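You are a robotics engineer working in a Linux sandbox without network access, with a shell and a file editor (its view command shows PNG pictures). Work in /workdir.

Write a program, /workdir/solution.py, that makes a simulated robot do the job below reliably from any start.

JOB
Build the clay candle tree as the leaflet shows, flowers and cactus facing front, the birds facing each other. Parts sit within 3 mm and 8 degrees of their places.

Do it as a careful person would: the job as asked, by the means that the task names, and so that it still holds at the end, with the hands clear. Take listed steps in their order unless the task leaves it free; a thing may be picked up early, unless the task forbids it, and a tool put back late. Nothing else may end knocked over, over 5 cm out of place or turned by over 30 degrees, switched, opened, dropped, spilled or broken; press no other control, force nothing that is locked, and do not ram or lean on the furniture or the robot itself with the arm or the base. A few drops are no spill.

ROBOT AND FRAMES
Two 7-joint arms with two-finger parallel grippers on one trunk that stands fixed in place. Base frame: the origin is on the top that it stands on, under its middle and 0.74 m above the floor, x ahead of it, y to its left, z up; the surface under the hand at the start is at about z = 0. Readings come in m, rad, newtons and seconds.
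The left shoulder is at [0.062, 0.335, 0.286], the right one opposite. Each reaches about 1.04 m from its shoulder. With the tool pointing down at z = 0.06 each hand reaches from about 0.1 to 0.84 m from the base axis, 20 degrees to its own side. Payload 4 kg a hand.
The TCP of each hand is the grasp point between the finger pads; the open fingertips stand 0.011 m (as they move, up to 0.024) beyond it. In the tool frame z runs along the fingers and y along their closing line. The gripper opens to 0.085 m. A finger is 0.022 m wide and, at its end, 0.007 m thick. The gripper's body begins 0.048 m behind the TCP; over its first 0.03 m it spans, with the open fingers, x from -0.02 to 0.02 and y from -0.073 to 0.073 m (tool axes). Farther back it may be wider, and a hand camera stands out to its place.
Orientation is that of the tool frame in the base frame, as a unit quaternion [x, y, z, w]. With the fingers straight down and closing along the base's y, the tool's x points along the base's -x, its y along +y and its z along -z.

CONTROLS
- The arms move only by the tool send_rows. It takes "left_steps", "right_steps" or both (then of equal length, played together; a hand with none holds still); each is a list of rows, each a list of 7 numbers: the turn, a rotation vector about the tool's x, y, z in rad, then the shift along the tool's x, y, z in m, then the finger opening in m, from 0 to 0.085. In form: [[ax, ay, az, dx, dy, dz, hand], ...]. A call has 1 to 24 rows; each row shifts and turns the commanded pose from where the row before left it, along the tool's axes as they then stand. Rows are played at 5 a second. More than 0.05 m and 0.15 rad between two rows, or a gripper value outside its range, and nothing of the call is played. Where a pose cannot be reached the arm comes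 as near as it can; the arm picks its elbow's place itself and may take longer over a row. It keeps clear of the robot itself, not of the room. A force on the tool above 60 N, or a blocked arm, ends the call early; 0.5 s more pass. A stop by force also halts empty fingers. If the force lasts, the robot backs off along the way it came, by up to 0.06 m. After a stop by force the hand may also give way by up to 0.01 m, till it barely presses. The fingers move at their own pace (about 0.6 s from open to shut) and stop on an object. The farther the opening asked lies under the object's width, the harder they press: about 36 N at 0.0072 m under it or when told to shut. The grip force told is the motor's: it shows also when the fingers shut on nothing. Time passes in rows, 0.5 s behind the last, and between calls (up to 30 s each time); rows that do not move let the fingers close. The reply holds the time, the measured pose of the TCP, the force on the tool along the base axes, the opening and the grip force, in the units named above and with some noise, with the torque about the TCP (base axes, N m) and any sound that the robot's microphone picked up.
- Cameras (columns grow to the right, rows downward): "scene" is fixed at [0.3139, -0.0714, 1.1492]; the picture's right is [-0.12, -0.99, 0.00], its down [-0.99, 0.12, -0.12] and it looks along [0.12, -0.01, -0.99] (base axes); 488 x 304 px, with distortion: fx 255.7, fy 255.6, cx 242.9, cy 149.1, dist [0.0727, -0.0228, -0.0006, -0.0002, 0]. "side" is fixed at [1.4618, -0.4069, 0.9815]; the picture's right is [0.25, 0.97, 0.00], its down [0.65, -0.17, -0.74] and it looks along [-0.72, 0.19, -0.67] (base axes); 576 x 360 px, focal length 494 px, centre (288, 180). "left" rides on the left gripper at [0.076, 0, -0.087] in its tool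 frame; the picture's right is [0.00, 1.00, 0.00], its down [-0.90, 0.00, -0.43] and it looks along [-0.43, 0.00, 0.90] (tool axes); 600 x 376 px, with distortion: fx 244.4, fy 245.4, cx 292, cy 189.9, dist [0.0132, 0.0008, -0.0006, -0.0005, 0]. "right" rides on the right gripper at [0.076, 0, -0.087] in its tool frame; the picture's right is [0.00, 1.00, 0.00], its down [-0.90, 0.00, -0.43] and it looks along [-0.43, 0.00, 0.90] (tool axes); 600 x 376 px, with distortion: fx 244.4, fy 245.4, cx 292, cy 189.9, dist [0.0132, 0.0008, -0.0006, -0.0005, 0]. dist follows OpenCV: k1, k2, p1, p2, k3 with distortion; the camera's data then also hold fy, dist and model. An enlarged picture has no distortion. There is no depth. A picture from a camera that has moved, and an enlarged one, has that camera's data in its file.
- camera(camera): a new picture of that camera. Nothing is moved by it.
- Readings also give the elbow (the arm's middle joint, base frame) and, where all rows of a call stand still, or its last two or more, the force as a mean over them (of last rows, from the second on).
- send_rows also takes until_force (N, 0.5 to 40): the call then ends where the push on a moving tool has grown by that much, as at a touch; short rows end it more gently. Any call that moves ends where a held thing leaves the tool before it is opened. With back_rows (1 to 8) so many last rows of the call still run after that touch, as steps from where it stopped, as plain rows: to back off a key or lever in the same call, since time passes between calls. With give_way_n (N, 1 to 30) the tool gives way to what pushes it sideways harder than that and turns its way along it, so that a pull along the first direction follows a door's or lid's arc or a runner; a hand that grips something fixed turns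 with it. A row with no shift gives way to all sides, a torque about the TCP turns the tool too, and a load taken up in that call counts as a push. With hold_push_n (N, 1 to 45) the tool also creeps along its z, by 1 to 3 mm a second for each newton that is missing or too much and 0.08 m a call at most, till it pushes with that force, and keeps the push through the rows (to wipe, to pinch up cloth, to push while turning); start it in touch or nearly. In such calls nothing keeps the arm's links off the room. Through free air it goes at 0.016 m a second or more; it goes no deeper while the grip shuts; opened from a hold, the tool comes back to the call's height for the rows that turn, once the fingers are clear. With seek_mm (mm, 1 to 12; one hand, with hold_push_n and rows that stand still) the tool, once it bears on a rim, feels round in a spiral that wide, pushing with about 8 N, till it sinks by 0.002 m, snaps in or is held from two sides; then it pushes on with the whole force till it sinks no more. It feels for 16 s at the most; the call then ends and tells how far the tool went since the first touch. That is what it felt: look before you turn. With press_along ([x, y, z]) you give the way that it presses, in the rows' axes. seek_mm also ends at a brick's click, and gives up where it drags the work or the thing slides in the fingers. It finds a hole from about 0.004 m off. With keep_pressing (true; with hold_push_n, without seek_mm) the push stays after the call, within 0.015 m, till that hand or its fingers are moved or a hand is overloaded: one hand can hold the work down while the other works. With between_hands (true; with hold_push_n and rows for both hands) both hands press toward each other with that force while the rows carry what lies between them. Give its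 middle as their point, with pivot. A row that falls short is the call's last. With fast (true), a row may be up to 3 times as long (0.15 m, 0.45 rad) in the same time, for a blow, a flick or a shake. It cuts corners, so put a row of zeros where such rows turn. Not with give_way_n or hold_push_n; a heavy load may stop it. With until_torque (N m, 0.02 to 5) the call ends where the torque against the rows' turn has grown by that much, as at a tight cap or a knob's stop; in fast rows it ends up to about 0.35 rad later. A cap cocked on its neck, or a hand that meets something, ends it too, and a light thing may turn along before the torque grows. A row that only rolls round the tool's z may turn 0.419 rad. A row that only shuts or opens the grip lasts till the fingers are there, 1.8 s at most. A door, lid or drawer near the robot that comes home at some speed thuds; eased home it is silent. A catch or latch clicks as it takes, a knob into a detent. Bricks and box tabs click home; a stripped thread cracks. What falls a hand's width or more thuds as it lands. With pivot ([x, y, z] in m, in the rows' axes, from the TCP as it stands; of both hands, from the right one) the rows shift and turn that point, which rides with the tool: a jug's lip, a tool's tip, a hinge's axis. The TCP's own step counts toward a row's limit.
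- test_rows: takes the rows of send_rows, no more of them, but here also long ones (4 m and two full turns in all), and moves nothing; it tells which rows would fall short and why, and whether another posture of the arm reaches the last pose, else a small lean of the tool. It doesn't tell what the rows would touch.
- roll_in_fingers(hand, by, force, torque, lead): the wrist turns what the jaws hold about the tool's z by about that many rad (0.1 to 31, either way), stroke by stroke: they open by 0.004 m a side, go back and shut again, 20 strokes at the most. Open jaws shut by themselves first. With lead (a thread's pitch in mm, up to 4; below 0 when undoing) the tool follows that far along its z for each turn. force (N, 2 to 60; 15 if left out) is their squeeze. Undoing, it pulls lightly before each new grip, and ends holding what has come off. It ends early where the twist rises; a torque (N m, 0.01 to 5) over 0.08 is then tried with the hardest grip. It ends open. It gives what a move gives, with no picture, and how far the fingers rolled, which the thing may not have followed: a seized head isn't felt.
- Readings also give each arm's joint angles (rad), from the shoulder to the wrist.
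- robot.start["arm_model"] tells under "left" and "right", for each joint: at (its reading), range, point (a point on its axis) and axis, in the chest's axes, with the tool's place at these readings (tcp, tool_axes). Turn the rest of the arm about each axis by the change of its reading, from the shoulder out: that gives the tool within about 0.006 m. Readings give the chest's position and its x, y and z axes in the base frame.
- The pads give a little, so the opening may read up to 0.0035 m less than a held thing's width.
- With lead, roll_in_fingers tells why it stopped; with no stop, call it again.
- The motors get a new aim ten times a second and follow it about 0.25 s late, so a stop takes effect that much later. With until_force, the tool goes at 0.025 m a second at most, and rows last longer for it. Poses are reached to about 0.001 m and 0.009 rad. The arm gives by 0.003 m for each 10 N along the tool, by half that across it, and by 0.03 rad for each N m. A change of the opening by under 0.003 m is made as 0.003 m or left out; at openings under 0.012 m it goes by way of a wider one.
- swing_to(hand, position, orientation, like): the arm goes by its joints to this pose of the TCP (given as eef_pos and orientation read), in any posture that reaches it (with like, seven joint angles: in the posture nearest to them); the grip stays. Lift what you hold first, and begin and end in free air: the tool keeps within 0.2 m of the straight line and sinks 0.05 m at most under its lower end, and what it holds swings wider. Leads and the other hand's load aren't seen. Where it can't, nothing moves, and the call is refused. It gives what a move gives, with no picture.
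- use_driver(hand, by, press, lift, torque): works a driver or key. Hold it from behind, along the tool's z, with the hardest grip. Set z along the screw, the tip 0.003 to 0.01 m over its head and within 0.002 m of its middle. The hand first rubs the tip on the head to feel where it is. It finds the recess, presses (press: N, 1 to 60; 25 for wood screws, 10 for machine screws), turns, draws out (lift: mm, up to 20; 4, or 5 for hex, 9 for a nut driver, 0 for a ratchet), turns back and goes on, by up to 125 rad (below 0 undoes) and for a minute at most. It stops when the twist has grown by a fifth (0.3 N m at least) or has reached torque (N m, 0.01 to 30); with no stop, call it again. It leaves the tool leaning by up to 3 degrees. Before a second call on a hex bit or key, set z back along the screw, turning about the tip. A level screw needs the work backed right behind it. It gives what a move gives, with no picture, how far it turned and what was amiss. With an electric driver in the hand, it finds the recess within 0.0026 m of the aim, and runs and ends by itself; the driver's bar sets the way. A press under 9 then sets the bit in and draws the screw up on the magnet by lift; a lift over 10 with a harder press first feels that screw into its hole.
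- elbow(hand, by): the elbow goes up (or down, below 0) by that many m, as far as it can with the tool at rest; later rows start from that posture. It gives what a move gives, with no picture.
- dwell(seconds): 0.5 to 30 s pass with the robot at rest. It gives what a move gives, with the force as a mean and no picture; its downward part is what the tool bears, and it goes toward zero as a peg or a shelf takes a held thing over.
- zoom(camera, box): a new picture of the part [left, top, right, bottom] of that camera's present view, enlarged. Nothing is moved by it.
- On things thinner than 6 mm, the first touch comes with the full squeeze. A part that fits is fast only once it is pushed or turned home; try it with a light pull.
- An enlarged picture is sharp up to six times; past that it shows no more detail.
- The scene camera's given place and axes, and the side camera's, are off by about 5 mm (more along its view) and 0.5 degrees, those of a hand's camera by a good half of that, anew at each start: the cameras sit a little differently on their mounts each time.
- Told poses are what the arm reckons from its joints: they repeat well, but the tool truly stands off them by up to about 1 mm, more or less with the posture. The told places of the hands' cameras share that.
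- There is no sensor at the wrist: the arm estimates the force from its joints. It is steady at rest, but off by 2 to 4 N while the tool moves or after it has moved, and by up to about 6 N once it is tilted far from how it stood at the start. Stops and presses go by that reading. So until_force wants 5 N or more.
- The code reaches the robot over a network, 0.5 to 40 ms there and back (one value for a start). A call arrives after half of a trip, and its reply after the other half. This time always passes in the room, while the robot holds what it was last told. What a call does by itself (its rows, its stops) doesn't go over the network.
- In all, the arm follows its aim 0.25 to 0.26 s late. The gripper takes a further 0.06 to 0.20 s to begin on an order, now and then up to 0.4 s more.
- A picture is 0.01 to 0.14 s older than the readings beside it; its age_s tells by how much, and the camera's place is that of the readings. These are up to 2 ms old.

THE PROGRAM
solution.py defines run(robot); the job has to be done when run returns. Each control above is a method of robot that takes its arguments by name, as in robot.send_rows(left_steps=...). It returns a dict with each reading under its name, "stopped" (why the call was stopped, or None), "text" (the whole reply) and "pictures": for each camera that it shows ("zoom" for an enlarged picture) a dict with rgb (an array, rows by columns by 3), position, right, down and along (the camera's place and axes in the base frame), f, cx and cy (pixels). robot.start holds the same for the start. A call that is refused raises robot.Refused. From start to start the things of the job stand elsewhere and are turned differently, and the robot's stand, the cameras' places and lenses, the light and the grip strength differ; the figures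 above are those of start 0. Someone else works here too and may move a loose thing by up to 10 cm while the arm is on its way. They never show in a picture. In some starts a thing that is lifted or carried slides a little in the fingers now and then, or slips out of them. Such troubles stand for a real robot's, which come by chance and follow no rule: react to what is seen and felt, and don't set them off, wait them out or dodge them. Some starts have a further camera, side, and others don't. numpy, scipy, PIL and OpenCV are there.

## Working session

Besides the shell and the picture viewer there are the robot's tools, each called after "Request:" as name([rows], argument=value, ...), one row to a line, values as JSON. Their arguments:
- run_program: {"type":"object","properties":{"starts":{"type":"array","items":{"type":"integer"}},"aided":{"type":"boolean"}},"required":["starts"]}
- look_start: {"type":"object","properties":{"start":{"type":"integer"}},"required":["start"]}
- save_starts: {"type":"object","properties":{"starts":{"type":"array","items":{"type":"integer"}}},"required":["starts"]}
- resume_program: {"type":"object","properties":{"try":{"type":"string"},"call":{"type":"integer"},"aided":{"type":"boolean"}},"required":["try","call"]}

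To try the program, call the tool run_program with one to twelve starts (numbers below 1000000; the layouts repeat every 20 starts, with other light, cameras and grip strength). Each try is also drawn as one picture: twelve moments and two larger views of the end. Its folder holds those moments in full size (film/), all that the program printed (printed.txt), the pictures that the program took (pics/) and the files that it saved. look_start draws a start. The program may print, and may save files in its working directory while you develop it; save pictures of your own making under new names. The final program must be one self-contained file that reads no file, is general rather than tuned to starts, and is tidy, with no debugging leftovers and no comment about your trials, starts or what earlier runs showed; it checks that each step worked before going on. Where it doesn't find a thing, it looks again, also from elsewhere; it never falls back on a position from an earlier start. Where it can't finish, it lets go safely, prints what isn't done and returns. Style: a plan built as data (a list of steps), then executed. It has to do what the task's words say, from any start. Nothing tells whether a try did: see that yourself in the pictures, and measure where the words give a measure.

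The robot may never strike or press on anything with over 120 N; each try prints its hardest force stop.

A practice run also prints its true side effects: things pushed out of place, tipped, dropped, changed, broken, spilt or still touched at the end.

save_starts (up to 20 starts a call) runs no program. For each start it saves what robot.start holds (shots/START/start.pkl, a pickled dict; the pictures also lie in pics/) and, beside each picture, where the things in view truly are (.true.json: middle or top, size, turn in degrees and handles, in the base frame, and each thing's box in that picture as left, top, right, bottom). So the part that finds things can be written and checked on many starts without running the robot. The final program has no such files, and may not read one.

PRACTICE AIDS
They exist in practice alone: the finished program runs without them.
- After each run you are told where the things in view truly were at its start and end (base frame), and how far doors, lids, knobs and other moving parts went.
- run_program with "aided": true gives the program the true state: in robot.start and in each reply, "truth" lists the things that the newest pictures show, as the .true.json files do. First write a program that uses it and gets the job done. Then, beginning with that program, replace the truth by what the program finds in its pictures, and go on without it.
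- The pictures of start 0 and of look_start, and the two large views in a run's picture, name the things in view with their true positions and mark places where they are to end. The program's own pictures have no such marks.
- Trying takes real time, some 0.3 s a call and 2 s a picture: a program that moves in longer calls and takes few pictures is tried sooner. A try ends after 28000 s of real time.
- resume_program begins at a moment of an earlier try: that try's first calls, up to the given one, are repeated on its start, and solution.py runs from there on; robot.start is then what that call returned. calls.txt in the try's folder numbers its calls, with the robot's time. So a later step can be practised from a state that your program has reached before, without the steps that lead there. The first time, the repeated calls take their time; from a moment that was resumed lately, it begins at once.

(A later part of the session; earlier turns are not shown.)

```bash
cd /workdir; cat src/50_arm.py src/60_world.py
```

```text
# ---------------------------------------------------------------- the arms

# Postures with the hand well up, in which an arm can turn about its column.
FOLDED = np.array([(0, 0.05, 0, 1.4, 0, 1.7, 0), (0, -0.3, 0, 1.55, 0, 1.85, 0), (0, 0.45, 0, 1.2, 0, 1.5, 0)])

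COLUMN = np.array([(0, 50), (190, 50), (230, 68), (330, 68), (350, 40)])
GUARD = 7  # mm: an arm does not go nearer to a column than this


def effort(postures, others):
    """About how much it takes to swing between postures."""
    change = np.abs(postures - others)
    return change.max(-1) + 0.15 * change.sum(-1)


def bend_of(postures):
    """The lesser of the bends at the elbow and at the wrist; a stretched arm cannot be steered well."""
    return postures[..., [3, 5]].min(-1)


class Arm:
    """One arm: its kinematics, its camera's mount, and its state as last read."""

    def __init__(self, side, start):
        model = start["arm_model"][side]
        chest = pose(start["chest position"], np.transpose(start["chest axes"]))
        self.side, self.at, self.limits = side, np.array(model["at"]), np.array(model["range"])
        self.pivots = apply(chest, model["point"])
        self.axes = unit(np.array(model["axis"]) @ chest[:3, :3].T)
        self.foot = self.pivots[0] * (1, 1, 0)
        self.read(start)
        self.first_tool = self.aim = self.tool  # rows go on from the aim, not from where the tool got to
        self.mount = inverse(self.tool) @ told_frame(start["pictures"][side])
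        self.asked, self.calibrated = min(self.opening, 0.085), False
        self.looks, self.shunned = [], []  # where it has looked from, and postures that have failed
        self.trail = [self.joints]
        self.load = self.in_hand = self.width = self.as_taken = None
        self.porch = self.clear_height = None  # the way out, while the hand is down among things

    def read(self, reply):
        turn = Rotation.from_quat(reply[self.side + "_orientation"]).as_matrix()
        self.tool = pose(reply[self.side + "_eef_pos"], turn)
        self.joints = np.array(reply[self.side + "_joint angles"])
        self.opening = reply[self.side + "_grip_width"]
        self.force = np.array(reply[self.side + "_contact_force"])

    def chain(self, postures):
        """The tool poses, and the joints' pivots and axes, for rows of joint angles."""
        frames = np.tile(np.eye(4), (len(postures), 1, 1))
        pivots, axes = [], []
        for pivot, axis, angles in zip(self.pivots, self.axes, (postures - self.at).T):
            pivots.append(frames[:, :3, :3] @ pivot + frames[:, :3, 3])
            axes.append(frames[:, :3, :3] @ axis)
            frames[:, :3, :3] = frames[:, :3, :3] @ Rotation.from_rotvec(np.outer(angles, axis)).as_matrix()
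            frames[:, :3, 3] = pivots[-1] - frames[:, :3, :3] @ pivot
        return frames @ self.first_tool, np.stack(pivots, 1), np.stack(axes, 1)

    def solve(self, tools, seeds, margin=0.1):
        """Postures near `seeds`, with the same third joint, for tool poses; NaN where none is."""
        tools = np.array(tools)
        postures = np.array(np.broadcast_to(seeds, (len(tools), 7)))
        for step in range(16):
            now, pivots, axes = self.chain(postures)
            turn = turn_vector(tools[:, :3, :3] @ now[:, :3, :3].transpose(0, 2, 1))
            if step < 2:
                postures[:, 6] += (turn * axes[:, 6]).sum(1)
                continue
            error = np.c_[tools[:, :3, 3] - now[:, :3, 3], 0.3 * turn]
            slopes = np.concatenate([np.cross(axes, now[:, None, :3, 3] - pivots), 0.3 * axes], 2)
            slopes[:, 2] = 0
            square = slopes.transpose(0, 2, 1) @ slopes + 1e-4 * np.eye(6)
            change = (slopes @ np.linalg.solve(square, error[..., None]))[..., 0]
            postures += change / np.maximum(1, 2 * np.abs(change).max(1, keepdims=True))
        postures = wrap(postures)
        good = (np.linalg.norm(error, axis=1) < MM) & (self.slack(postures) > margin)
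        return np.where((good & (bend_of(postures) > 0.28))[:, None], postures, np.nan)

    def reach(self, tools, elbow=0.0):
        """Elbow-up postures for tool poses, with the third joint at `elbow`."""
        tools = np.array(tools)
        wrists = tools[:, :3, 3] - 0.31 * tools[:, :3, 2] - self.foot
        seeds = np.tile([0, 0.4, elbow, 1.5, 0, 1.2, 0], (len(tools), 1))
        seeds[:, 0] = np.arctan2(wrists[:, 1], wrists[:, 0]) * self.axes[0, 2]
        return self.solve(tools, seeds)

    def slack(self, postures):
        return np.minimum(postures - self.limits[:, 0], self.limits[:, 1] - postures).min(-1)

    def mistrust(self, postures):
        failures = sum(effort(failed, postures[..., :len(failed)]) < 0.6 for failed in self.shunned)
        return np.where(failures < 2, 6 * failures, np.inf)

    def strain(self, postures):
        """How poorly postures suit: joints near their ends, a stretched arm, a wrist by the other arm or the mast."""
        wrists = self.chain(postures)[1][:, 5, :2]
        lacks = [0.35 - self.slack(postures), 0.7 - bend_of(postures),
                 0.28 - np.linalg.norm(wrists - self.foot[:2] * (1, -1), axis=1),
                 0.28 - np.linalg.norm(wrists - (-0.15, 0), axis=1)]
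        return (3, 5, 15, 15) @ np.maximum(lacks, 0) + self.mistrust(postures)

    def upper_arm(self):
        """The room that the arm takes when it stands as upright as it can."""
        return turned(lathe(UNKNOWN, [(290, 62), (770, 62)]), pose(self.foot))

    def column(self, margin=0):
        return turned(lathe(UNKNOWN, COLUMN + (0, margin)), pose(self.foot))

    def links(self):
        """The moving links as they stand, without the hand."""
        shoulder, elbow, wrist, flange = self.chain(self.joints[None])[1][0, [1, 3, 5, 6]] / MM
        return (cone(UNKNOWN, shoulder, elbow, 62, 62) + ball(UNKNOWN, elbow, 75)
                + cone(UNKNOWN, elbow, wrist, 60, 52) + ball(UNKNOWN, wrist, 65)
                + cone(UNKNOWN, wrist, flange, 52, 44))

    def hand(self):
        return turned(hand_solids(self.opening / MM), self.tool)

    def solids(self):
        return self.column() + self.links() + self.hand()

    def carried(self):
        return [] if self.load is None else self.load.solids()

    def cloud(self):
        """Points on the hand and its load, in the tool frame."""
        points = hand_points(5 * round(self.opening / MM / 5), 8)
        return points if self.load is None else np.r_[points, apply(self.in_hand, self.load.kind.points[::3])]


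# ---------------------------------------------------------------- what stands where

LEAST_SCORE, SURE_SCORE, GOOD_WORTH, FULL_WORTH = 0.55, 0.72, 0.5, 0.6
BLIND = np.eye(UNKNOWN + 1)[UNKNOWN]
SMALL_KINDS = [kind for kind in KIT if kind not in (FOOT, *BOUGHS)]
RIGHT, CROOKED, DOUBTFUL = range(3)
Sighting = namedtuple("Sighting", "kind match worth")


class Part:
    """A part that has been found. `worth` rates its best sighting.

    Once it is built in by `step`, `base` is what bears it and `state` how it was seen to sit.
    """

    def __init__(self, kind, frame, worth):
        self.kind, self.pose, self.worth = kind, frame, worth
        self.base = self.step = self.state = None

    def solids(self):
        return turned(self.kind.solids, self.pose)

    def points(self):
        return apply(self.pose, self.kind.points)

    def middle(self):
        return apply(self.pose, UP * self.kind.height / 2)

    def upright(self):
        return lean_of(self.pose) < UPRIGHT


class World:
    """The table (its y points to the wall), the leaflet and the parts, as far as seen."""

    CELL, HALF = 0.008, 170

    def __init__(self, arms):
        self.arms, self.parts, self.built = arms, [], {}
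        self.table = self.leaflet = None
        self.missed = []  # parts that have gone from the hand or from their place
        self.upset = False  # whether parts may have fallen over
        self.tree_astray = False
        self.unexplored = 0.25  # up to this height there may be things that are not known yet
        side = (np.arange(2 * self.HALF) - self.HALF) * self.CELL
        self.ground = grid(side, side, [0])
        self.votes, self.whites = np.zeros((len(self.ground), 3)), []

    def robot(self):
        return MAST + [solid for arm in self.arms for solid in arm.solids()]

    def around(self, *left_out):
        """The leaflet and all parts but these and the held ones, as solids."""
        left_out += tuple(arm.load for arm in self.arms)
        leaflet = [] if self.leaflet is None else turned(LEAFLET, self.leaflet)
        return leaflet + [s for part in self.parts if part not in left_out for s in part.solids()]

    def over_table(self, points, margin=0.0):
        return (np.abs(apply(inverse(self.table), points)[..., :2]) < TABLE_SIZE / 2 - margin).all(-1)

    def table_colour(self, view):
        """The colour of the table top in this view, or None if too little of it shows."""
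        spots = view.on_level(pixel_grid(view), 0)
        known = (self.over_table(spots, 0.03) if self.table is not None else
                 (np.abs(spots - self.arms[0].foot * (1, 0, 0))[..., :2] < (0.08, 0.33)).all(-1))
        known &= ~covered(view, view.robot + self.around())
        return np.median(view.rgb[known], 0) if known.sum() > 300 else None

    def find_furniture(self, view):
        """Adds a wide view to what is known of the table and the leaflet."""
        relative = view.rgb / view.grey
        value = relative.mean(2)
        tint = np.ptp(relative, axis=2) / (value + 0.05)
        told = ~covered(view, view.robot) & ~view.blank()
        top = ramp(tint, 0.16, 0.08) * ramp(value, 1.35, 1.2) * ramp(value, 0.4, 0.55)
        floor = ramp(relative[..., 0] / (relative[..., 2] + 0.01), 1.17, 1.27) * (value > 0.6)
        white = ramp(value, 1.15, 1.3) * ramp(tint, 0.3, 0.2)
        near = np.linalg.norm(self.ground - view.eye, axis=1) < 2.5 * view.eye[2]
        self.votes += view.look_up(np.dstack([top * told, floor * told, told]), self.ground) * near[:, None]
        self.whites.append((view, (2 * white - 1) * told))
        self.fit_table()
        self.fit_leaflet()

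    def fit_table(self):
        """The table is the grey oblong under both arms, with floor to be seen before it."""
        side = 2 * self.HALF
        seen = (self.votes[:, :2] / (self.votes[:, 2:] + 0.3)).astype(np.float32)
        feet, best = np.array([arm.foot for arm in self.arms]), -np.inf
        size = np.rint(TABLE_SIZE / self.CELL).astype(int)
        for angle in np.arange(0, np.pi, DEG / 2):
            turn = yawed(angle)[:2, :2]
            warp = np.c_[turn[::-1], self.HALF - turn[::-1].sum(1) * self.HALF]
            top, floor = cv2.split(cv2.warpAffine(seen.reshape(side, side, 2), warp, (side, side),
                                                  flags=cv2.INTER_LINEAR | cv2.WARP_INVERSE_MAP))
            sums = (cv2.boxFilter(top - 4 * floor, -1, size, normalize=False)
                    + 2 * cv2.boxFilter(floor, -1, size + 12, normalize=False))
            across = feet[:, :2] @ turn
            low, high = across.max(0) - TABLE_SIZE / 2, across.min(0) + TABLE_SIZE / 2
            (x0, y0), (x1, y1) = (np.array([low, high]) / self.CELL + self.HALF).astype(int)
            sums = sums[y0:y1 + 1, x0:x1 + 1]
            if sums.size and sums.max() > best:
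                best, (y, x) = sums.max(), np.unravel_index(sums.argmax(), sums.shape)
                centre = (np.array([x + x0, y + y0, self.HALF]) - self.HALF) * self.CELL
                self.table = yawed(angle) @ pose(centre)
        x, y, _ = apply(inverse(self.table), self.ground).T
        beside = (np.abs(x) < TABLE_SIZE[0] / 2) & (np.abs(np.abs(y) - TABLE_SIZE[1] / 2 - 0.08) < 0.08)
        if seen[beside, 1] @ np.sign(y[beside]) > 0:
            self.table = self.table @ yawed(np.pi)

    def fit_leaflet(self):
        """The leaflet is the white board before the wall that faces the table's front."""
        width, length = LEAFLET_SIZE * MM
        sheet = grid(np.linspace(-0.48, 0.48, 12) * width, np.linspace(0.02, 0.98, 9) * length, [0])
        rim = grid(np.linspace(-0.56, 0.56, 14) * width, np.linspace(-0.1, 0.4, 6) * length, [0])
        rim = rim[(np.abs(rim[:, 0]) > width / 2) | (rim[:, 1] < -0.01)]
        x, y, z = apply(LEAFLET_FACE, np.r_[sheet, rim]).T
        signs = np.r_[np.ones(len(sheet)), -2 * np.ones(len(rim))]

        def best_of(places):
            cos, sin = np.cos(places[:, 2:]), np.sin(places[:, 2:])
            spots = apply(self.table, np.stack(np.broadcast_arrays(
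                places[:, :1] + cos * x - sin * y, places[:, 1:2] + sin * x + cos * y, z), -1))
            return places[sum(view.look_up(white, spots) @ signs for view, white in self.whites).argmax()]

        place = best_of(grid(np.arange(-25, 26) * 0.02, np.arange(12) * 0.02, np.arange(-3, 4) * 8 * DEG))
        place = best_of(place + grid(*[np.arange(-5, 6)] * 3) * (0.004, 0.004, 1.5 * DEG))
        self.leaflet = self.table @ pose((*place[:2], 0), UP * place[2])

    def loose(self, kind=None):
        """The parts that are neither built in nor held."""
        held = [arm.load for arm in self.arms]
        return [part for part in self.parts
                if part.base is None and part not in held and kind in (None, part.kind)]

    def unbuilt(self, kind):
        return KIT[kind] - sum(part.kind is kind for part in self.built.values())

    def complete(self):
        return not KIT - Counter(part.kind for part in self.parts if part.worth > GOOD_WORTH)

    def miss(self, part):
        """Strikes off a part that is not where it should be, and all that was built on it."""
        for borne in self.borne_by(part):
            self.miss(borne)
        self.parts = [other for other in self.parts if other is not part]
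        self.built = {name: other for name, other in self.built.items() if other is not part}
        self.missed.append(part)

    def borne_by(self, part):
        return [other for other in self.parts if other.base is part and other is not part]

    def seat(self, step):
        """The pose that a step's part takes on its base, as that stands."""
        return self.built[step.base].pose @ pose(np.multiply(step.place, MM), UP * step.turn * DEG)

    def grown(self, steps):
        """The world as it will be after these steps, without the loose parts."""
        world = copy.copy(self)
        world.built = dict(self.built)
        for step in steps:
            world.built.setdefault(step.name, Part(step.kind, world.seat(step), FULL_WORTH))
        world.parts = list(world.built.values())
        return world

    def build_in(self, part, step):
        part.base, part.step, self.built[step.name] = self.built[step.base], step, part
        part.state = DOUBTFUL
        self.reseat(part)

    def reseat(self, part):
        """Puts a built part exactly on its seat, turned as it is."""
        seat = self.seat(part.step)
        self.move(part, seat @ yawed(yaw_of(inverse(seat) @ part.pose)))

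    def off_turn(self, part):
        """By how much a built part is turned on its seat, if it has a front."""
        turn = yaw_of(inverse(self.seat(part.step)) @ part.pose)
        return wrap(turn, 2 * np.pi / part.kind.symmetry) if part.kind.has_front else 0.0

    def straightening(self, part):
        """The turn about the rod that would bring the bough under a part in line with the foot."""
        bough = part.base
        return bough.pose @ yawed(-self.off_turn(bough) if bough.kind in BOUGHS else 0) @ inverse(bough.pose)

    def doubt_all(self):
        for part in self.built.values():
            part.state = DOUBTFUL if part.step else None

    def move(self, part, frame):
        change = frame @ inverse(part.pose)
        for borne in self.borne_by(part):
            self.move(borne, change @ borne.pose)
        part.pose = frame

    def table_shares(self, view, hidden, grain):
        """The colours on the table, but for where solids hide it or pixels are over `grain` wide.

        Where a part may show against the floor, only colours that the floor lacks are told.
        """
        shares = colour_shares(view.rgb, view.grey)
        spots, tops = (view.on_level(pixel_grid(view), height) for height in (0, 0.05))
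        far = np.linalg.norm(spots - view.eye, axis=2) > min(2.2 * view.eye[2], grain * view.focal)
        relative = view.rgb / view.grey
        glaring = (shares[..., [GREEN, PINK]].max(2) > 0.3) | (relative.min(2) < 0.4 * relative.max(2))
        told = self.over_table(spots, 0.004) | (glaring & self.over_table(tops, -0.03))
        hidden = hidden + [solid for arm in self.arms for solid in arm.carried()]
        shares[far | view.blank() | ~told] = BLIND
        shares[covered(view, view.robot, LOOSE_HEIGHT) | covered(view, hidden)] = BLIND
        return shares

    def unexplained(self, view, colours=HUES):
        """Where this view shows colours that belong to no well-known part."""
        known = self.around(*[part for part in self.parts if part.worth <= GOOD_WORTH])
        shares = self.table_shares(view, known, 6 * MM)
        return view.on_level(np.concatenate([patches(view, shares, colour) for colour in colours]), 0.025)

    def notice(self, view):
        """Brings the loose parts up to date with a view."""
        shares = self.table_shares(view, self.around(*self.loose()), 2.6 * MM)

        def sighting(kind, frame, reach):
            match = likeness(view, shares, kind, frame, reach)
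            grain = np.linalg.norm(frame[:3, 3] - view.eye) / view.focal / MM
            return Sighting(kind, match, min(match.score * match.visible ** 0.5 - 0.12 * grain, FULL_WORTH))

        def account_for(part):
            shares[covered(view, part.solids())] = BLIND

        doubtful = {}
        for part in sorted(self.loose(), key=lambda p: -len(p.kind.points)):
            seen = sighting(part.kind, part.pose, 0.008)
            if seen.match.score < SURE_SCORE and seen.match.visible > 0.6:
                doubtful[part] = seen
                continue
            if seen.worth >= part.worth and seen.match.visible > 0.6:
                part.pose, part.worth = seen.match.pose, seen.worth
            account_for(part)
        for kinds in ([FOOT], [LONG_BOUGH], [SHORT_BOUGH], SMALL_KINDS):
            kinds = [kind for kind in kinds if self.unbuilt(kind)]
            middles = {colour: patches(view, shares, colour) for colour in {kind.colour for kind in kinds}}
            found = [sighting(kind, frame, 0.02 if kind is FOOT else 0.006) for kind in kinds
                     for rest in [np.eye(4)] + kind.falls * self.upset
                     for frame in guesses(view, middles[kind.colour], kind, rest)]
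            for seen in sorted(found, key=lambda s: -s.match.score):
                if seen.match.score > LEAST_SCORE and seen.match.visible > 0.6:
                    seen = sighting(seen.kind, seen.match.pose, 0.002)
                    if seen.match.score > LEAST_SCORE and seen.match.visible > 0.6 and self.admits(seen):
                        account_for(self.enter(seen, doubtful))
            for part in doubtful:
                if part.kind in kinds and doubtful[part].match.score > 0.4:
                    account_for(part)
        self.parts = [part for part in self.parts if part not in doubtful
                      or doubtful[part].match.score > 0.3 or doubtful[part].match.visible < 0.8]

    def other_rests(self, view, part):
        """For each way in which a loose part can rest, the pose that suits a close view of it best."""
        shares = self.table_shares(view, self.around(part), 2.6 * MM)
        middles = patches(view, shares, part.kind.colour)
        matches = [[likeness(view, shares, part.kind, frame, 0.006) for frame in guesses(view, middles, part.kind, rest)]
                   for rest in [np.eye(4)] + part.kind.falls]
        return [max(found, key=lambda match: match.score).pose for found in matches if found]

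    def follow_tree(self, view):
        """Moves the tree to where this view shows its foot, if that is plainly another place."""
        foot = self.built["foot"]
        shares = self.table_shares(view, self.around(foot, *self.built.values()), 2.6 * MM)
        frames = guesses(view, patches(view, shares, BLUE), FOOT, yawed(yaw_of(foot.pose)))
        here, *elsewhere = [likeness(view, shares, FOOT, frame, 0.02) for frame in [foot.pose] + frames]
        best = max([here] + elsewhere, key=lambda match: match.score)
        if best.score > LEAST_SCORE and best.visible > 0.6:
            self.move(foot, best.pose)

    def admits(self, seen):
        """Whether the place of a sighting is not taken by a larger part that is well known."""
        larger = [part.points() for part in self.parts
                  if part.worth > GOOD_WORTH and len(part.kind.points) > 1.6 * len(seen.kind.points)
                  and part.kind not in SMALL_KINDS]
        return all(np.linalg.norm(points - seen.match.pose[:3, 3], axis=1).min() > 0.007 for points in larger)

    def enter(self, seen, doubtful):
        """Takes a sighting for a new part, or for the one that was known in about that place."""
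        new = Part(seen.kind, seen.match.pose, seen.worth)
        for old in self.loose():
            large = old.kind is new.kind and new.kind not in SMALL_KINDS
            if np.linalg.norm(old.middle() - new.middle()) < (1 if large else 0.02):
                gone = old in doubtful and doubtful.pop(old).match.score < seen.match.score - 0.15
                if gone or new.worth >= old.worth:
                    old.kind, old.pose, old.worth = new.kind, new.pose, new.worth
                return old
        self.parts.append(new)
        return new
```

```bash
cd /workdir; cat src/70_paths.py src/80_body.py
```

```text
# ---------------------------------------------------------------- finding ways

MAST_POINTS, LEAFLET_POINTS = surface_points(MAST, 6 * MM), surface_points(LEAFLET, 6 * MM)
TRAVEL_ROOM, LINK_ROOM, FINGER_ROOM = 0.022, 0.012, 2.5 * MM
ELBOWS = (0, 0.6, -0.6, 1.1, -1.1)
SCATTER = np.array([0.4, 0.3, 0.4, 0.3, 0.3, 0.3, 0.6])
MOST_TILT, TIP_ROOM, MOST_DETOURS = 76 * DEG, 0.8 * MM, 1500

# Balls that enclose an arm's links: between which two joints, how far along, and the radius.
LINK_BALLS = np.array([(1, 3, share, 0.058) for share in np.linspace(0.42, 0.88, 5)]
                      + [(3, 5, 0, 0.072), (5, 6, 0, 0.06), (5, 6, 0.3, 0.05), (5, 6, 0.55, 0.043)]
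                      + [(3, 5, share, 0.055) for share in np.linspace(0.17, 0.85, 5)])
HAND_BALLS = np.array([(0, 0, -0.01), (0, 0, -0.08), (0.05, 0, -0.13)])


def link_balls(pivots):
    start, end = (pivots[:, LINK_BALLS[:, column].astype(int)] for column in (0, 1))
    return start + (end - start) * LINK_BALLS[:, 2:3]


class Obstacles:
    """A cloud of points, the table and the wall, to measure the room that is left to an arm."""

    def __init__(self, world, points):
        columns = [surface_points(arm.column(GUARD), 6 * MM) for arm in world.arms]
        leaflet = apply(world.leaflet, LEAFLET_POINTS)
        self.tree = cKDTree(np.concatenate([MAST_POINTS, leaflet, *columns, *points]), balanced_tree=False)
        self.level, self.backward = world.unexplored, world.table[:3, 1]
        self.wall = world.table[:3, 3] @ self.backward + TABLE_SIZE[1] / 2 - 0.02

    @classmethod
    def of(cls, world, arm, other=True):
        """All that this arm and its load can run into, with the other arm as it is or folded away."""
        others = [surface_points(second.links() + second.hand() if other else second.upper_arm(), 10 * MM)
                  for second in world.arms if second is not arm]
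        return cls(world, others + [part.points() for part in world.parts if part is not arm.load])

    def room(self, points, limit):
        near = self.tree.query(points, distance_upper_bound=limit)[0]
        return np.minimum(np.minimum(near, limit), self.wall - points @ self.backward)

    def link_room(self, pivots):
        return (self.room(link_balls(pivots), 0.12) - LINK_BALLS[:, 3]).min(1)

    def cloud_room(self, clouds):
        """The least room around each copy of a cloud. A few points tell which others need asking."""
        cloud = clouds[0]
        _, firsts, cells = np.unique(np.rint(cloud / 0.03) @ (1, 1e2, 1e4), return_index=True, return_inverse=True)
        coarse = self.room(clouds[:, firsts], 0.08)
        rooms = np.tile(np.minimum(coarse.min(1, keepdims=True), 0.03), len(cloud))
        unsure = coarse[:, cells] - np.linalg.norm(cloud - cloud[firsts[cells]], axis=1) < rooms
        rooms[unsure] = self.room(clouds[unsure], 0.03)
        return rooms.min(1)

    def rooms(self, arm, postures, cloud):
        """The room around the links, and around, beneath and behind a cloud that moves with the tool."""
        tools, pivots, _ = arm.chain(postures)
        points = cloud @ tools[:, :3, :3].transpose(0, 2, 1) + tools[:, None, :3, 3]
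        upper_arm = np.linalg.norm(points[:, ::5, None] - link_balls(pivots)[:, None, :5], axis=3)
        return np.stack([self.link_room(pivots), self.cloud_room(points),
                         points[..., 2].min(1) - self.level, upper_arm.min((1, 2)) - 0.065], 1)

    def allow(self, arm, postures):
        return (self.rooms(arm, postures, arm.cloud()) > TRAVEL_ROOM).all(1)


def detours(arm, ends):
    """Postures by way of which an arm might get from one end to the other: the likely ones, then any."""
    between = np.linspace(*ends, 5)
    tools = arm.chain(between)[0]
    vias = [arm.solve(pose(UP * rise) @ tools, between) for rise in (0.04, 0.09, 0.16, 0.25, 0.35)]
    vias += [np.where((1, 0, 0, 0, 0, 0, 1), between, folded) for folded in FOLDED]
    vias = np.concatenate(vias + [arm.trail[-6:]])
    vias = vias[np.isfinite(vias[:, 0])]
    yield from vias[np.argsort(effort(vias[:, None], ends).sum(1))]
    chance = np.random.default_rng(len(arm.shunned))
    for _ in range(MOST_DETOURS):
        middle = chance.choice(vias if chance.random() < 0.6 else ends)
        via = middle + chance.normal(size=7) * SCATTER * chance.uniform(0.3, 1.6)
        tool = arm.chain(via[None])[0][0]
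        if arm.slack(via) > 0.1 and bend_of(via) > 0.3 and via[1] > -0.35 and tool[2, 3] < 0.55 and tool[2, 2] < 0:
            yield via


def route(arm, goal, obstacles):
    """Postures to swing through from where the arm stands to `goal`; none if there is no way.

    Paths are grown from both ends till two of them meet.
    """
    cloud, ends = arm.cloud(), np.array([arm.joints, goal])
    end_rooms = np.minimum(obstacles.rooms(arm, ends, cloud), TRAVEL_ROOM)
    end_places = arm.chain(ends)[0][:, :3, 3]

    def free(postures):
        """Near the two ends, which may be tight, less room is asked for."""
        away = np.linalg.norm(arm.chain(postures)[0][:, None, :3, 3] - end_places, axis=2)
        asked = (end_rooms - 0.15 * np.abs(end_rooms) - MM + 0.12 * away[..., None]).min(1)
        return (obstacles.rooms(arm, postures, cloud) > np.minimum(asked, TRAVEL_ROOM)).all(1)

    def share_free(one, other):
        postures = np.linspace(one, other, 6 + int(np.abs(other - one) @ (60, 60, 35, 45, 25, 30, 12)))
        for first in range(0, len(postures), 12):
            passed = free(postures[first:first + 12])
            if not passed.all():
                return 0.8 * max(first + passed.argmin() - 1, 0) / len(postures)
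        return 1

    def grow(paths, target):
        path = paths[effort(np.array([path[-1] for path in paths]), target).argmin()]
        share = share_free(path[-1], target)
        if share * effort(path[-1], target) > 0.05 or share == 1:
            path = [*path, path[-1] + share * (target - path[-1])]
            paths.append(path)
        return path, share == 1

    def tautened(path):
        """Leaves out the corners of a path, or pulls them in, as far as it stays free."""
        for share in (1, 1, 0.5, 0.5, 1):
            for n in range(len(path) - 2, 0, -1):
                corner = path[n] + share * ((path[n - 1] + path[n + 1]) / 2 - path[n])
                if share_free(corner, path[n - 1]) == 1 and share_free(corner, path[n + 1]) == 1:
                    path[n:n + 1] = [corner] * (share < 1)
        return path

    if share_free(*ends) == 1:
        return [goal]
    trees = [[[end]] for end in ends]
    for number, target in enumerate(detours(arm, ends)):
        if free(target[None])[0]:
            one = grow(trees[number % 2], target)[0]
            other, met = grow(trees[1 - number % 2], one[-1])
            if met:
                path = tautened(one + other[-2::-1])
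                return path[-2::-1] if number % 2 else path[1:]
    return []


def pointing_down(direction, tilt):
    """The tool's turn when it closes along `direction` and leans to its camera's side by `tilt`."""
    return yawed(direction - np.pi / 2) @ pose(turn=(0, np.pi, 0)) @ pose(turn=(0, -tilt, 0))


# The tool's pose in a part's frame. Holds with one key are the same to the part's symmetry.
Hold = namedtuple("Hold", "key tool width cost")

# The hand comes from `top`, where the arm has `posture`, down to `porch` and from there to `tool`.
Way = namedtuple("Way", "arm hold tool porch top posture cost")


@functools.cache
def holds_of(kind, grip=0):
    """The holds on a part that stands upright."""
    holds, (low, width, directions) = [], kind.grips[grip]
    for direction, tilt in itertools.product(directions, range(-50, 61, 10)):
        turn = pointing_down(direction * DEG, tilt * DEG)
        past_axis = (14 - 11 * abs(np.sin(tilt * DEG))) / np.cos(tilt * DEG)
        place = UP * (low + 14) + turn[:3, 2] * (past_axis - fingertip(width))
        key = (tilt, direction % (360 // kind.symmetry) if kind.symmetry else 0)
        cost = (tilt / 22) ** 2 + 0.3 * (tilt < 0) + 0.8 * (kind.symmetry == 2 and direction % 90 > 0)
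        holds.append(Hold(key, shifted(turn, place * MM), width, cost))
    return holds


def rests_in(kind, tool, width):
    """The poses in which a hand can leave a part on the table from this hold, by rising risk.

    It may be left leaning a little or just above the table or, failing that, lying.
    """
    hinge, hand, rests = unit(np.cross(UP, tool[:3, 2])), hand_points(width, 3.5), []
    for lean in [*np.linspace(0, 1.5 * kind.steady, 7), *{lean_of(fall) for fall in kind.falls}]:
        rest = pose(turn=hinge * lean)
        rest = raised(rest, -apply(rest, kind.points)[:, 2].min())
        drop = max(TIP_ROOM - (apply(rest @ tool, hand)[:, 2] + 0.03 * np.minimum(hand[:, 2], 0)).min(), 0)
        slant = np.arccos(np.clip(-(rest @ tool)[2, 2], -1, 1))
        risk = (drop / (3 * MM)) ** 2 + ((lean / kind.steady) ** 2 if lean < UPRIGHT else 10 * lean)
        if drop < 6 * MM and slant < MOST_TILT:
            rests.append((risk + (slant / MOST_TILT) ** 8, raised(rest, drop)))
    return sorted(rests, key=lambda rest: rest[0])


def side_holds(kind, frame):
    """The holds on a part that has fallen over, in lists by how upright it can be left from them."""
    axis, choices = frame[:3, 2], {}
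    for waist in kind.waists:
        angles = ALL_ROUND[::2] if axis[2] < -0.95 else waist.angles
        for angle, tilt in grid(angles, [0] if angles is LENGTHWISE else range(-45, 56, 5)) * DEG:
            turn = pointing_down(np.arctan2(axis[1], axis[0]) + angle, tilt)
            aside = turn[:3, 0] * np.sign(turn[:3, 0] @ axis) * waist.shift
            tool = shifted(turn, apply(frame, np.multiply(waist.place, MM))
                           + (aside - turn[:3, 2] * fingertip(waist.width)) * MM)
            bite = (apply(tool, pad_corners(waist.width))[:, 2].min() - TIP_ROOM) / np.cos(tilt)
            tool = inverse(frame) @ tool @ pose(UP * min(bite, 6 * MM))
            for risk, rest in rests_in(kind, tool, waist.width)[:1] if bite > 1.5 * MM else []:
                cost = 2 * risk + (tilt / 0.7) ** 2 + (max(6 - bite / MM, 0) / 2.5) ** 2
                rank = round(lean_of(rest), 2) if lean_of(rest) > UPRIGHT else risk > 2
                choices.setdefault(rank, []).append(Hold(None, tool, waist.width, cost))
    return [choices[rank] for rank in sorted(choices)]


def holds_now(arm, turns, widths):
    """The hold that an arm has on its load, in these turns (degrees) of it and let go to these widths."""
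    return [Hold(None, yawed(turn * DEG) @ inverse(arm.in_hand), width, 0) for turn in turns for width in widths]


class Site:
    """A part in some pose, and the ways in which a hand can get to it there and away again.

    The hand comes straight down, or down beside the part by `sidestep` and then in sideways.
    """

    def __init__(self, world, part, frame, holds, arms, depth=0.0, sidestep=0.0):
        self.frame, self.holds, self.depth, self.sidestep = frame, holds, depth, sidestep
        self.rooms, self.ways = {}, []
        if not holds:
            return
        self.own = apply(frame, part.kind.points)
        self.tools = frame @ np.array([hold.tool for hold in holds])
        backward = unit((0.01 * self.tools[:, :3, 0] - self.tools[:, :3, 2]) * (1, 1, 0))
        self.porches = np.array([*map(shifted, self.tools, sidestep * (backward + UP / 4))])
        self.tops = raised(self.porches, max(depth + 0.025, np.ptp(self.own[:, 2]) + 0.02))
        self.pad_level = min(apply(tool, pad_corners(hold.width))[:, 2].min()
                             for tool, hold in zip(self.tools, holds))
        others = np.concatenate([other.points() for other in world.parts if other is not part])
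        points = np.r_[self.own, others]
        beneath = (points[:, 2] < self.pad_level - 0.3 * MM) & self.close_by(points)
        self.obstacles = Obstacles(world, [points[~beneath]])
        self.beside = Obstacles(world, [others]) if sidestep else None
        for arm in arms:
            waiting = np.flatnonzero(-self.tools[:, 2, 2] > np.cos(MOST_TILT + 0.1))
            for elbow in ELBOWS:
                waiting = self.try_reaching(arm, waiting, elbow)

    def close_by(self, points):
        return np.linalg.norm(points[:, :2] - self.own[:, :2].mean(0), axis=1) < 0.06

    def try_reaching(self, arm, waiting, elbow):
        """Notes the ways that work with this elbow and returns the holds that are still without."""
        if not len(waiting):
            return waiting
        low = arm.reach(self.tools[waiting], elbow)
        numbers, low = waiting[np.isfinite(low[:, 0])], low[np.isfinite(low[:, 0])]
        if not len(numbers):
            return waiting
        high = arm.solve(self.tops[numbers], low)
        good = effort(low, high) < 1.2
        for postures in (low, np.where(good[:, None], high, low)):
            good &= self.obstacles.link_room(arm.chain(postures)[1]) > LINK_ROOM
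        if good.any():
            self.ways += [Way(arm, self.holds[n], self.tools[n], self.porches[n], self.tops[n], posture,
                              self.holds[n].cost / 2 + strain)
                          for n, posture, strain in zip(numbers[good], high[good], arm.strain(high[good]))]
        return np.setdiff1d(waiting, numbers[good])

    def room(self, way):
        """The least room that the opened hand has on its way, and the part if it goes sideways."""
        if id(way.hold) not in self.rooms:
            hand = apply(way.tool, hand_points(way.hold.width + OPENING_PLAY, 3.5))
            floor = np.maximum((self.pad_level - 2 * MM) * self.close_by(hand), 0.5 * MM)
            room = 0.008 if (hand[:, 2] > floor).all() else 0
            for one, other in ((way.tool, way.porch), (way.porch, way.top)):
                count = 1 + int(np.ceil(gap_between(one, other)[0] / 0.008))
                for shift in np.linspace(one[:3, 3], other[:3, 3], count) - way.tool[:3, 3]:
                    if room > FINGER_ROOM:
                        room = self.obstacles.room(hand + shift, room).min()
                    if room > FINGER_ROOM and self.beside:
                        room = self.beside.room(self.own + shift, room).min()
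            self.rooms[id(way.hold)] = room
        return self.rooms[id(way.hold)]

    def tightness(self, way):
        """How poorly a way suits for lack of room, of a clear view on the part, or of a way up."""
        room = self.room(way)
        if room <= FINGER_ROOM:
            return np.inf
        eye = apply(way.tool, way.arm.mount[:3, 3])
        sight = np.linspace(eye, self.frame[:3, 3], 16)[:10] + UP * self.depth
        hidden = self.obstacles.room(sight, 0.007).min() < 0.007
        hand = apply(way.top, hand_points(way.hold.width, 8))
        roofed = self.obstacles.room(hand + UP * [[[0.04]], [[0.08]], [[0.14]]], 0.008).min() < 0.008
        return (max(0.0065 - room, 0) / 0.002) ** 2 + 3 * hidden + 2 * roofed


def best_ways(*sites):
    """One way for each site in turn, all with the same arm and hold; or None."""
    options = [(0.0, ())]
    for site in sites:
        alike = {}
        for way in site.ways:
            alike.setdefault((way.arm, way.hold.key), []).append(way)
        options = [(cost + way.cost + 0.4 * effort(ways[-1].posture if ways else way.arm.joints, way.posture),
                    ways + (way,))
                   for cost, ways in options
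                   for way in (alike.get((ways[0].arm, ways[0].hold.key), []) if ways else site.ways)]
    least, best = np.inf, None
    for cost, ways in sorted(options, key=lambda option: option[0]):
        for site, way in zip(sites[::-1], ways[::-1]):
            cost += site.tightness(way) if cost < least else 0
        if cost < least:
            least, best = cost, ways
    return best


def stands_for(world, arm, rest):
    """Poses in which the load could rest like this on a free part of the table, the handiest first."""
    part, tool = arm.load, inverse(arm.in_hand)
    clouds = [other.points() for other in world.loose() + world.grown(PLAN).parts]
    standing = Obstacles(world, clouds).tree.data
    taken = cKDTree(standing[standing[:, 2] < 0.25, :2])
    spots = np.array([world.table @ pose((x, y, 0), UP * turn) for x, y, turn in
                      grid(np.arange(-12, 13) * 0.05, np.arange(-6, 7) * 0.05, np.arange(18) * 20 * DEG)])
    hand = apply(rest @ tool, hand_points(arm.width, 8)[::10])
    points, hands = (cloud @ spots[:, :3, :3].transpose(0, 2, 1) + spots[:, None, :3, 3]
                     for cloud in (apply(rest, part.kind.points[::25]), hand[hand[:, 2] < 2 * LOOSE_HEIGHT]))
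    rooms, hand_rooms = (np.minimum(taken.query(cloud[..., :2], distance_upper_bound=0.08)[0].min(1), 0.08)
                         for cloud in (points, hands))
    away = np.linalg.norm(spots[:, :3, 3] - world.built["foot"].pose[:3, 3], axis=1)
    free = (rooms > 0.03) & world.over_table(points, 0.04).all(1)
    frames, costs = spots[free] @ rest, (5 * away - 25 * rooms + 3 * (hand_rooms < 0.012))[free]
    postures = arm.reach(frames @ tool)
    costs = costs + 0.4 * effort(postures, arm.joints) + arm.strain(np.nan_to_num(postures))
    costs += np.random.default_rng(0).random(len(costs))
    return frames[np.argsort(costs)[:np.isfinite(costs).sum()]]


# ---------------------------------------------------------------- moving and looking

class Setback(Exception):
    """Something went otherwise than planned, so the step has to be tried again."""


def arm_balls(arm, postures):
    tools, pivots, _ = arm.chain(np.array(postures))
    return np.concatenate([link_balls(pivots), [apply(tool, HAND_BALLS) for tool in tools]], 1)


def separation(arm, postures, places):
    """For each posture of an arm, about the gap that it leaves to balls of its size at these places."""
    return np.linalg.norm(arm_balls(arm, postures)[:, :, None] - places, axis=3).min((1, 2)) - 0.13


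class Body:
    """Carries out moves and takes pictures, keeping the arms' states up to date."""

    def __init__(self, robot):
        self.robot = robot
        self.arms = [Arm(side, robot.start) for side in ("left", "right")]
        self.world = World(self.arms)
        self.lenses = {name: View.of(picture) for name, picture in robot.start["pictures"].items()}

    def other(self, arm):
        return self.arms[arm is self.arms[0]]

    def forgive(self):
        for arm in self.arms:
            arm.shunned = []

    def heed(self, arm, aim, reply):
        """Reads a move's reply and tells why it was stopped, if it was."""
        for either in self.arms:
            either.read(reply)
        distance, angle = gap_between(aim, arm.tool)
        arm.aim = arm.tool if reply["stopped"] or distance > 2.5 * MM or angle > 0.03 else aim
        if arm.load:
            arm.load.pose = arm.tool @ arm.in_hand
            if arm.opening < LEAST_WIDTH:
                part, arm.load, self.world.upset = arm.load, None, True
                self.world.miss(part)
                if gap_between(flattened(part.pose), self.world.built["foot"].pose)[0] < 0.25:
                    self.world.doubt_all()
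                raise Setback("the part slipped out")
        return reply["stopped"]

    def follow(self, arm, tools, **options):
        """Sends the rows that lead through these tool poses."""
        for batch in itertools.batched(tools, 24):
            steps = [inverse(one) @ other for one, other in zip([arm.aim, *batch], batch)]
            rows = [np.r_[turn_vector(step), step[:3, 3], arm.asked].tolist() for step in steps]
            stopped = self.heed(arm, batch[-1], self.robot.send_rows(**{arm.side + "_steps": rows}, **options))
            if stopped:
                return stopped
        return None

    def straight(self, arm, tool, stride=0.02, **options):
        distance, angle = gap_between(arm.aim, tool)
        count = 1 + int(max(distance / stride, angle / 0.1))
        return self.follow(arm, [blend(arm.aim, tool, (n + 1) / count) for n in range(count)], **options)

    def settle(self, arm, tool):
        """Goes to a pose nearby through free air, and makes up for what the arm falls short by."""
        for _ in range(3):
            if self.straight(arm, tool):
                break
            if gap_between(arm.tool, tool)[0] < 1.3 * MM:
                return
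            arm.aim = arm.tool
        arm.shunned.append(arm.joints)
        raise Setback("the hand cannot get there")

    def rise(self, arm):
        """Takes a hand that is down among things up, the way it came."""
        porch, height, arm.porch, arm.clear_height = arm.porch, arm.clear_height, None, None
        if porch is not None:
            self.straight(arm, porch, 0.01)
        if height is not None and height > arm.aim[2, 3]:
            self.straight(arm, raised(arm.aim, height - arm.aim[2, 3]))

    def grip(self, arm, opening):
        if opening != arm.asked:
            arm.asked = opening
            self.follow(arm, [arm.aim])

    def swing(self, arm, goal):
        """Swings by the joints, in pieces that stay near enough to a straight line."""
        tools = arm.chain(np.linspace(arm.joints, goal, 3 + int(12 * effort(arm.joints, goal))))[0]
        way = tools[:, :3, 3]
        line = np.linspace(way[0], way[-1], len(way))
        if np.linalg.norm(way - line, axis=1).max() > 0.12 or way[:, 2].min() < line[:, 2].min() - 0.03:
            self.swing(arm, (arm.joints + goal) / 2)
            return self.swing(arm, goal)
        try:
            stopped = self.heed(arm, tools[-1], self.robot.swing_to(
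                hand=arm.side, position=way[-1].tolist(), like=goal.tolist(),
                orientation=Rotation.from_matrix(tools[-1, :3, :3]).as_quat().tolist()))
        except self.robot.Refused:
            stopped = self.follow(arm, arm.chain(np.linspace(arm.joints, goal, 2 * len(way)))[0][1:])
        if stopped:
            raise Setback("the arm was stopped on its way")

    def go(self, arm, goal, obstacles):
        path = route(arm, goal, obstacles)
        for posture in path:
            self.swing(arm, posture)
            arm.trail.append(posture)
        return bool(path)

    def park(self, arm, gap, places):
        """Folds an arm away, if need be, to leave a gap to these places."""
        if arm.tool[2, 3] > 0.28 and separation(arm, [arm.joints], places)[0] > gap:
            return
        parked = np.array([(turn, *folded[1:6], arm.joints[6]) for folded in FOLDED
                           for turn in np.arange(-2.8, 2.9, 0.2)])
        obstacles = Obstacles.of(self.world, arm)
        parked = parked[obstacles.allow(arm, parked)]
        nearness = np.exp(-np.minimum(separation(arm, parked, places), gap + 0.05) / 0.06)
        for goal in parked[np.argsort(effort(parked, arm.joints) + 20 * nearness)[:4]]:
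            if effort(arm.joints, goal) < 0.3 or self.go(arm, goal, obstacles):
                return

    def travel(self, arm, goal, *later):
        """Brings an arm to a posture, with the other one out of its way there and `later`."""
        path = route(arm, goal, Obstacles.of(self.world, arm, other=False))
        legs = [np.linspace(*ends, 6)[1:] for ends in itertools.pairwise([arm.joints, *path, *later])]
        for gap in (0.1, 0.3) if path else ():
            self.park(self.other(arm), gap, arm_balls(arm, np.concatenate(legs)).reshape(-1, 3))
            obstacles = Obstacles.of(self.world, arm)
            if obstacles.rooms(arm, goal[None], arm.cloud())[0, :2].min() > 0 and self.go(arm, goal, obstacles):
                return
        arm.shunned.append(goal[:4])
        raise Setback("there is no free way")

    def look_at(self, point, distance, arms, tilt=15, aside=0.0):
        """Brings a point into the picture of one of the arms, from a side it has not yet seen."""
        options = []
        for arm in arms:
            sight = arm.mount[:3, 3] + distance * arm.mount[:3, :3] @ unit(np.array([aside, -0.15, 1]))
            tools = np.array([pose(point) @ pointing_down(direction * DEG, tilt * DEG) @ pose(-sight)
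                              for direction in ALL_ROUND])
            postures = arm.reach(tools)
            tools, postures = tools[np.isfinite(postures[:, 0])], postures[np.isfinite(postures[:, 0])]
            if len(postures):
                free = Obstacles.of(self.world, arm, other=False).allow(arm, postures)
                earlier = [side for spot, side in arm.looks if np.linalg.norm(spot - point) < 0.1]
                sameness = sum(np.maximum(tools[:, :3, 1] @ side, 0) ** 2 for side in earlier)
                costs = effort(arm.joints, postures) + 8 * sameness + arm.strain(postures)
                options += [(cost, arm, posture) for cost, posture in zip(costs[free], postures[free])]
        if not options:
            return None
        _, arm, posture = min(options, key=lambda option: option[0])
        self.travel(arm, posture)
        arm.looks.append((point, arm.tool[:3, 1]))
        return arm

    def camera_frame(self, camera):
        return next((arm.tool @ arm.mount for arm in self.arms if arm.side == camera), self.lenses[camera].frame)

    def view_of(self, camera, picture):
        view = View.of(picture, self.lenses[camera].grey, self.world.robot())
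        view.frame = self.camera_frame(camera)
        return view

    def wide(self, camera, picture=None):
        """A whole picture, which also tells how this camera shows grey."""
        view = self.view_of(camera, picture or self.robot.camera(camera=camera)["pictures"][camera])
        grey = self.world.table_colour(view)
        if grey is not None or view.grey is None:
            view.grey = self.lenses[camera].grey = np.median(view.rgb, (0, 1)) if grey is None else grey
        return view

    def enlarged(self, camera, points, most=6):
        """A picture that is enlarged as far as it still holds the points."""
        lens = self.lenses[camera]
        lens.frame = self.camera_frame(camera)
        pixels = np.clip(lens.project(points), 0, lens.size)
        half = lens.size / 2 * np.clip(((np.ptp(pixels, axis=0) + 16) / lens.size).max(), 1 / most, 1)
        middle = np.clip((pixels.min(0) + pixels.max(0)) / 2, half, lens.size - half)
        reply = self.robot.zoom(camera=camera, box=np.r_[middle - half, middle + half].round(2).tolist())
        return self.view_of(camera, reply["pictures"]["zoom"])
```

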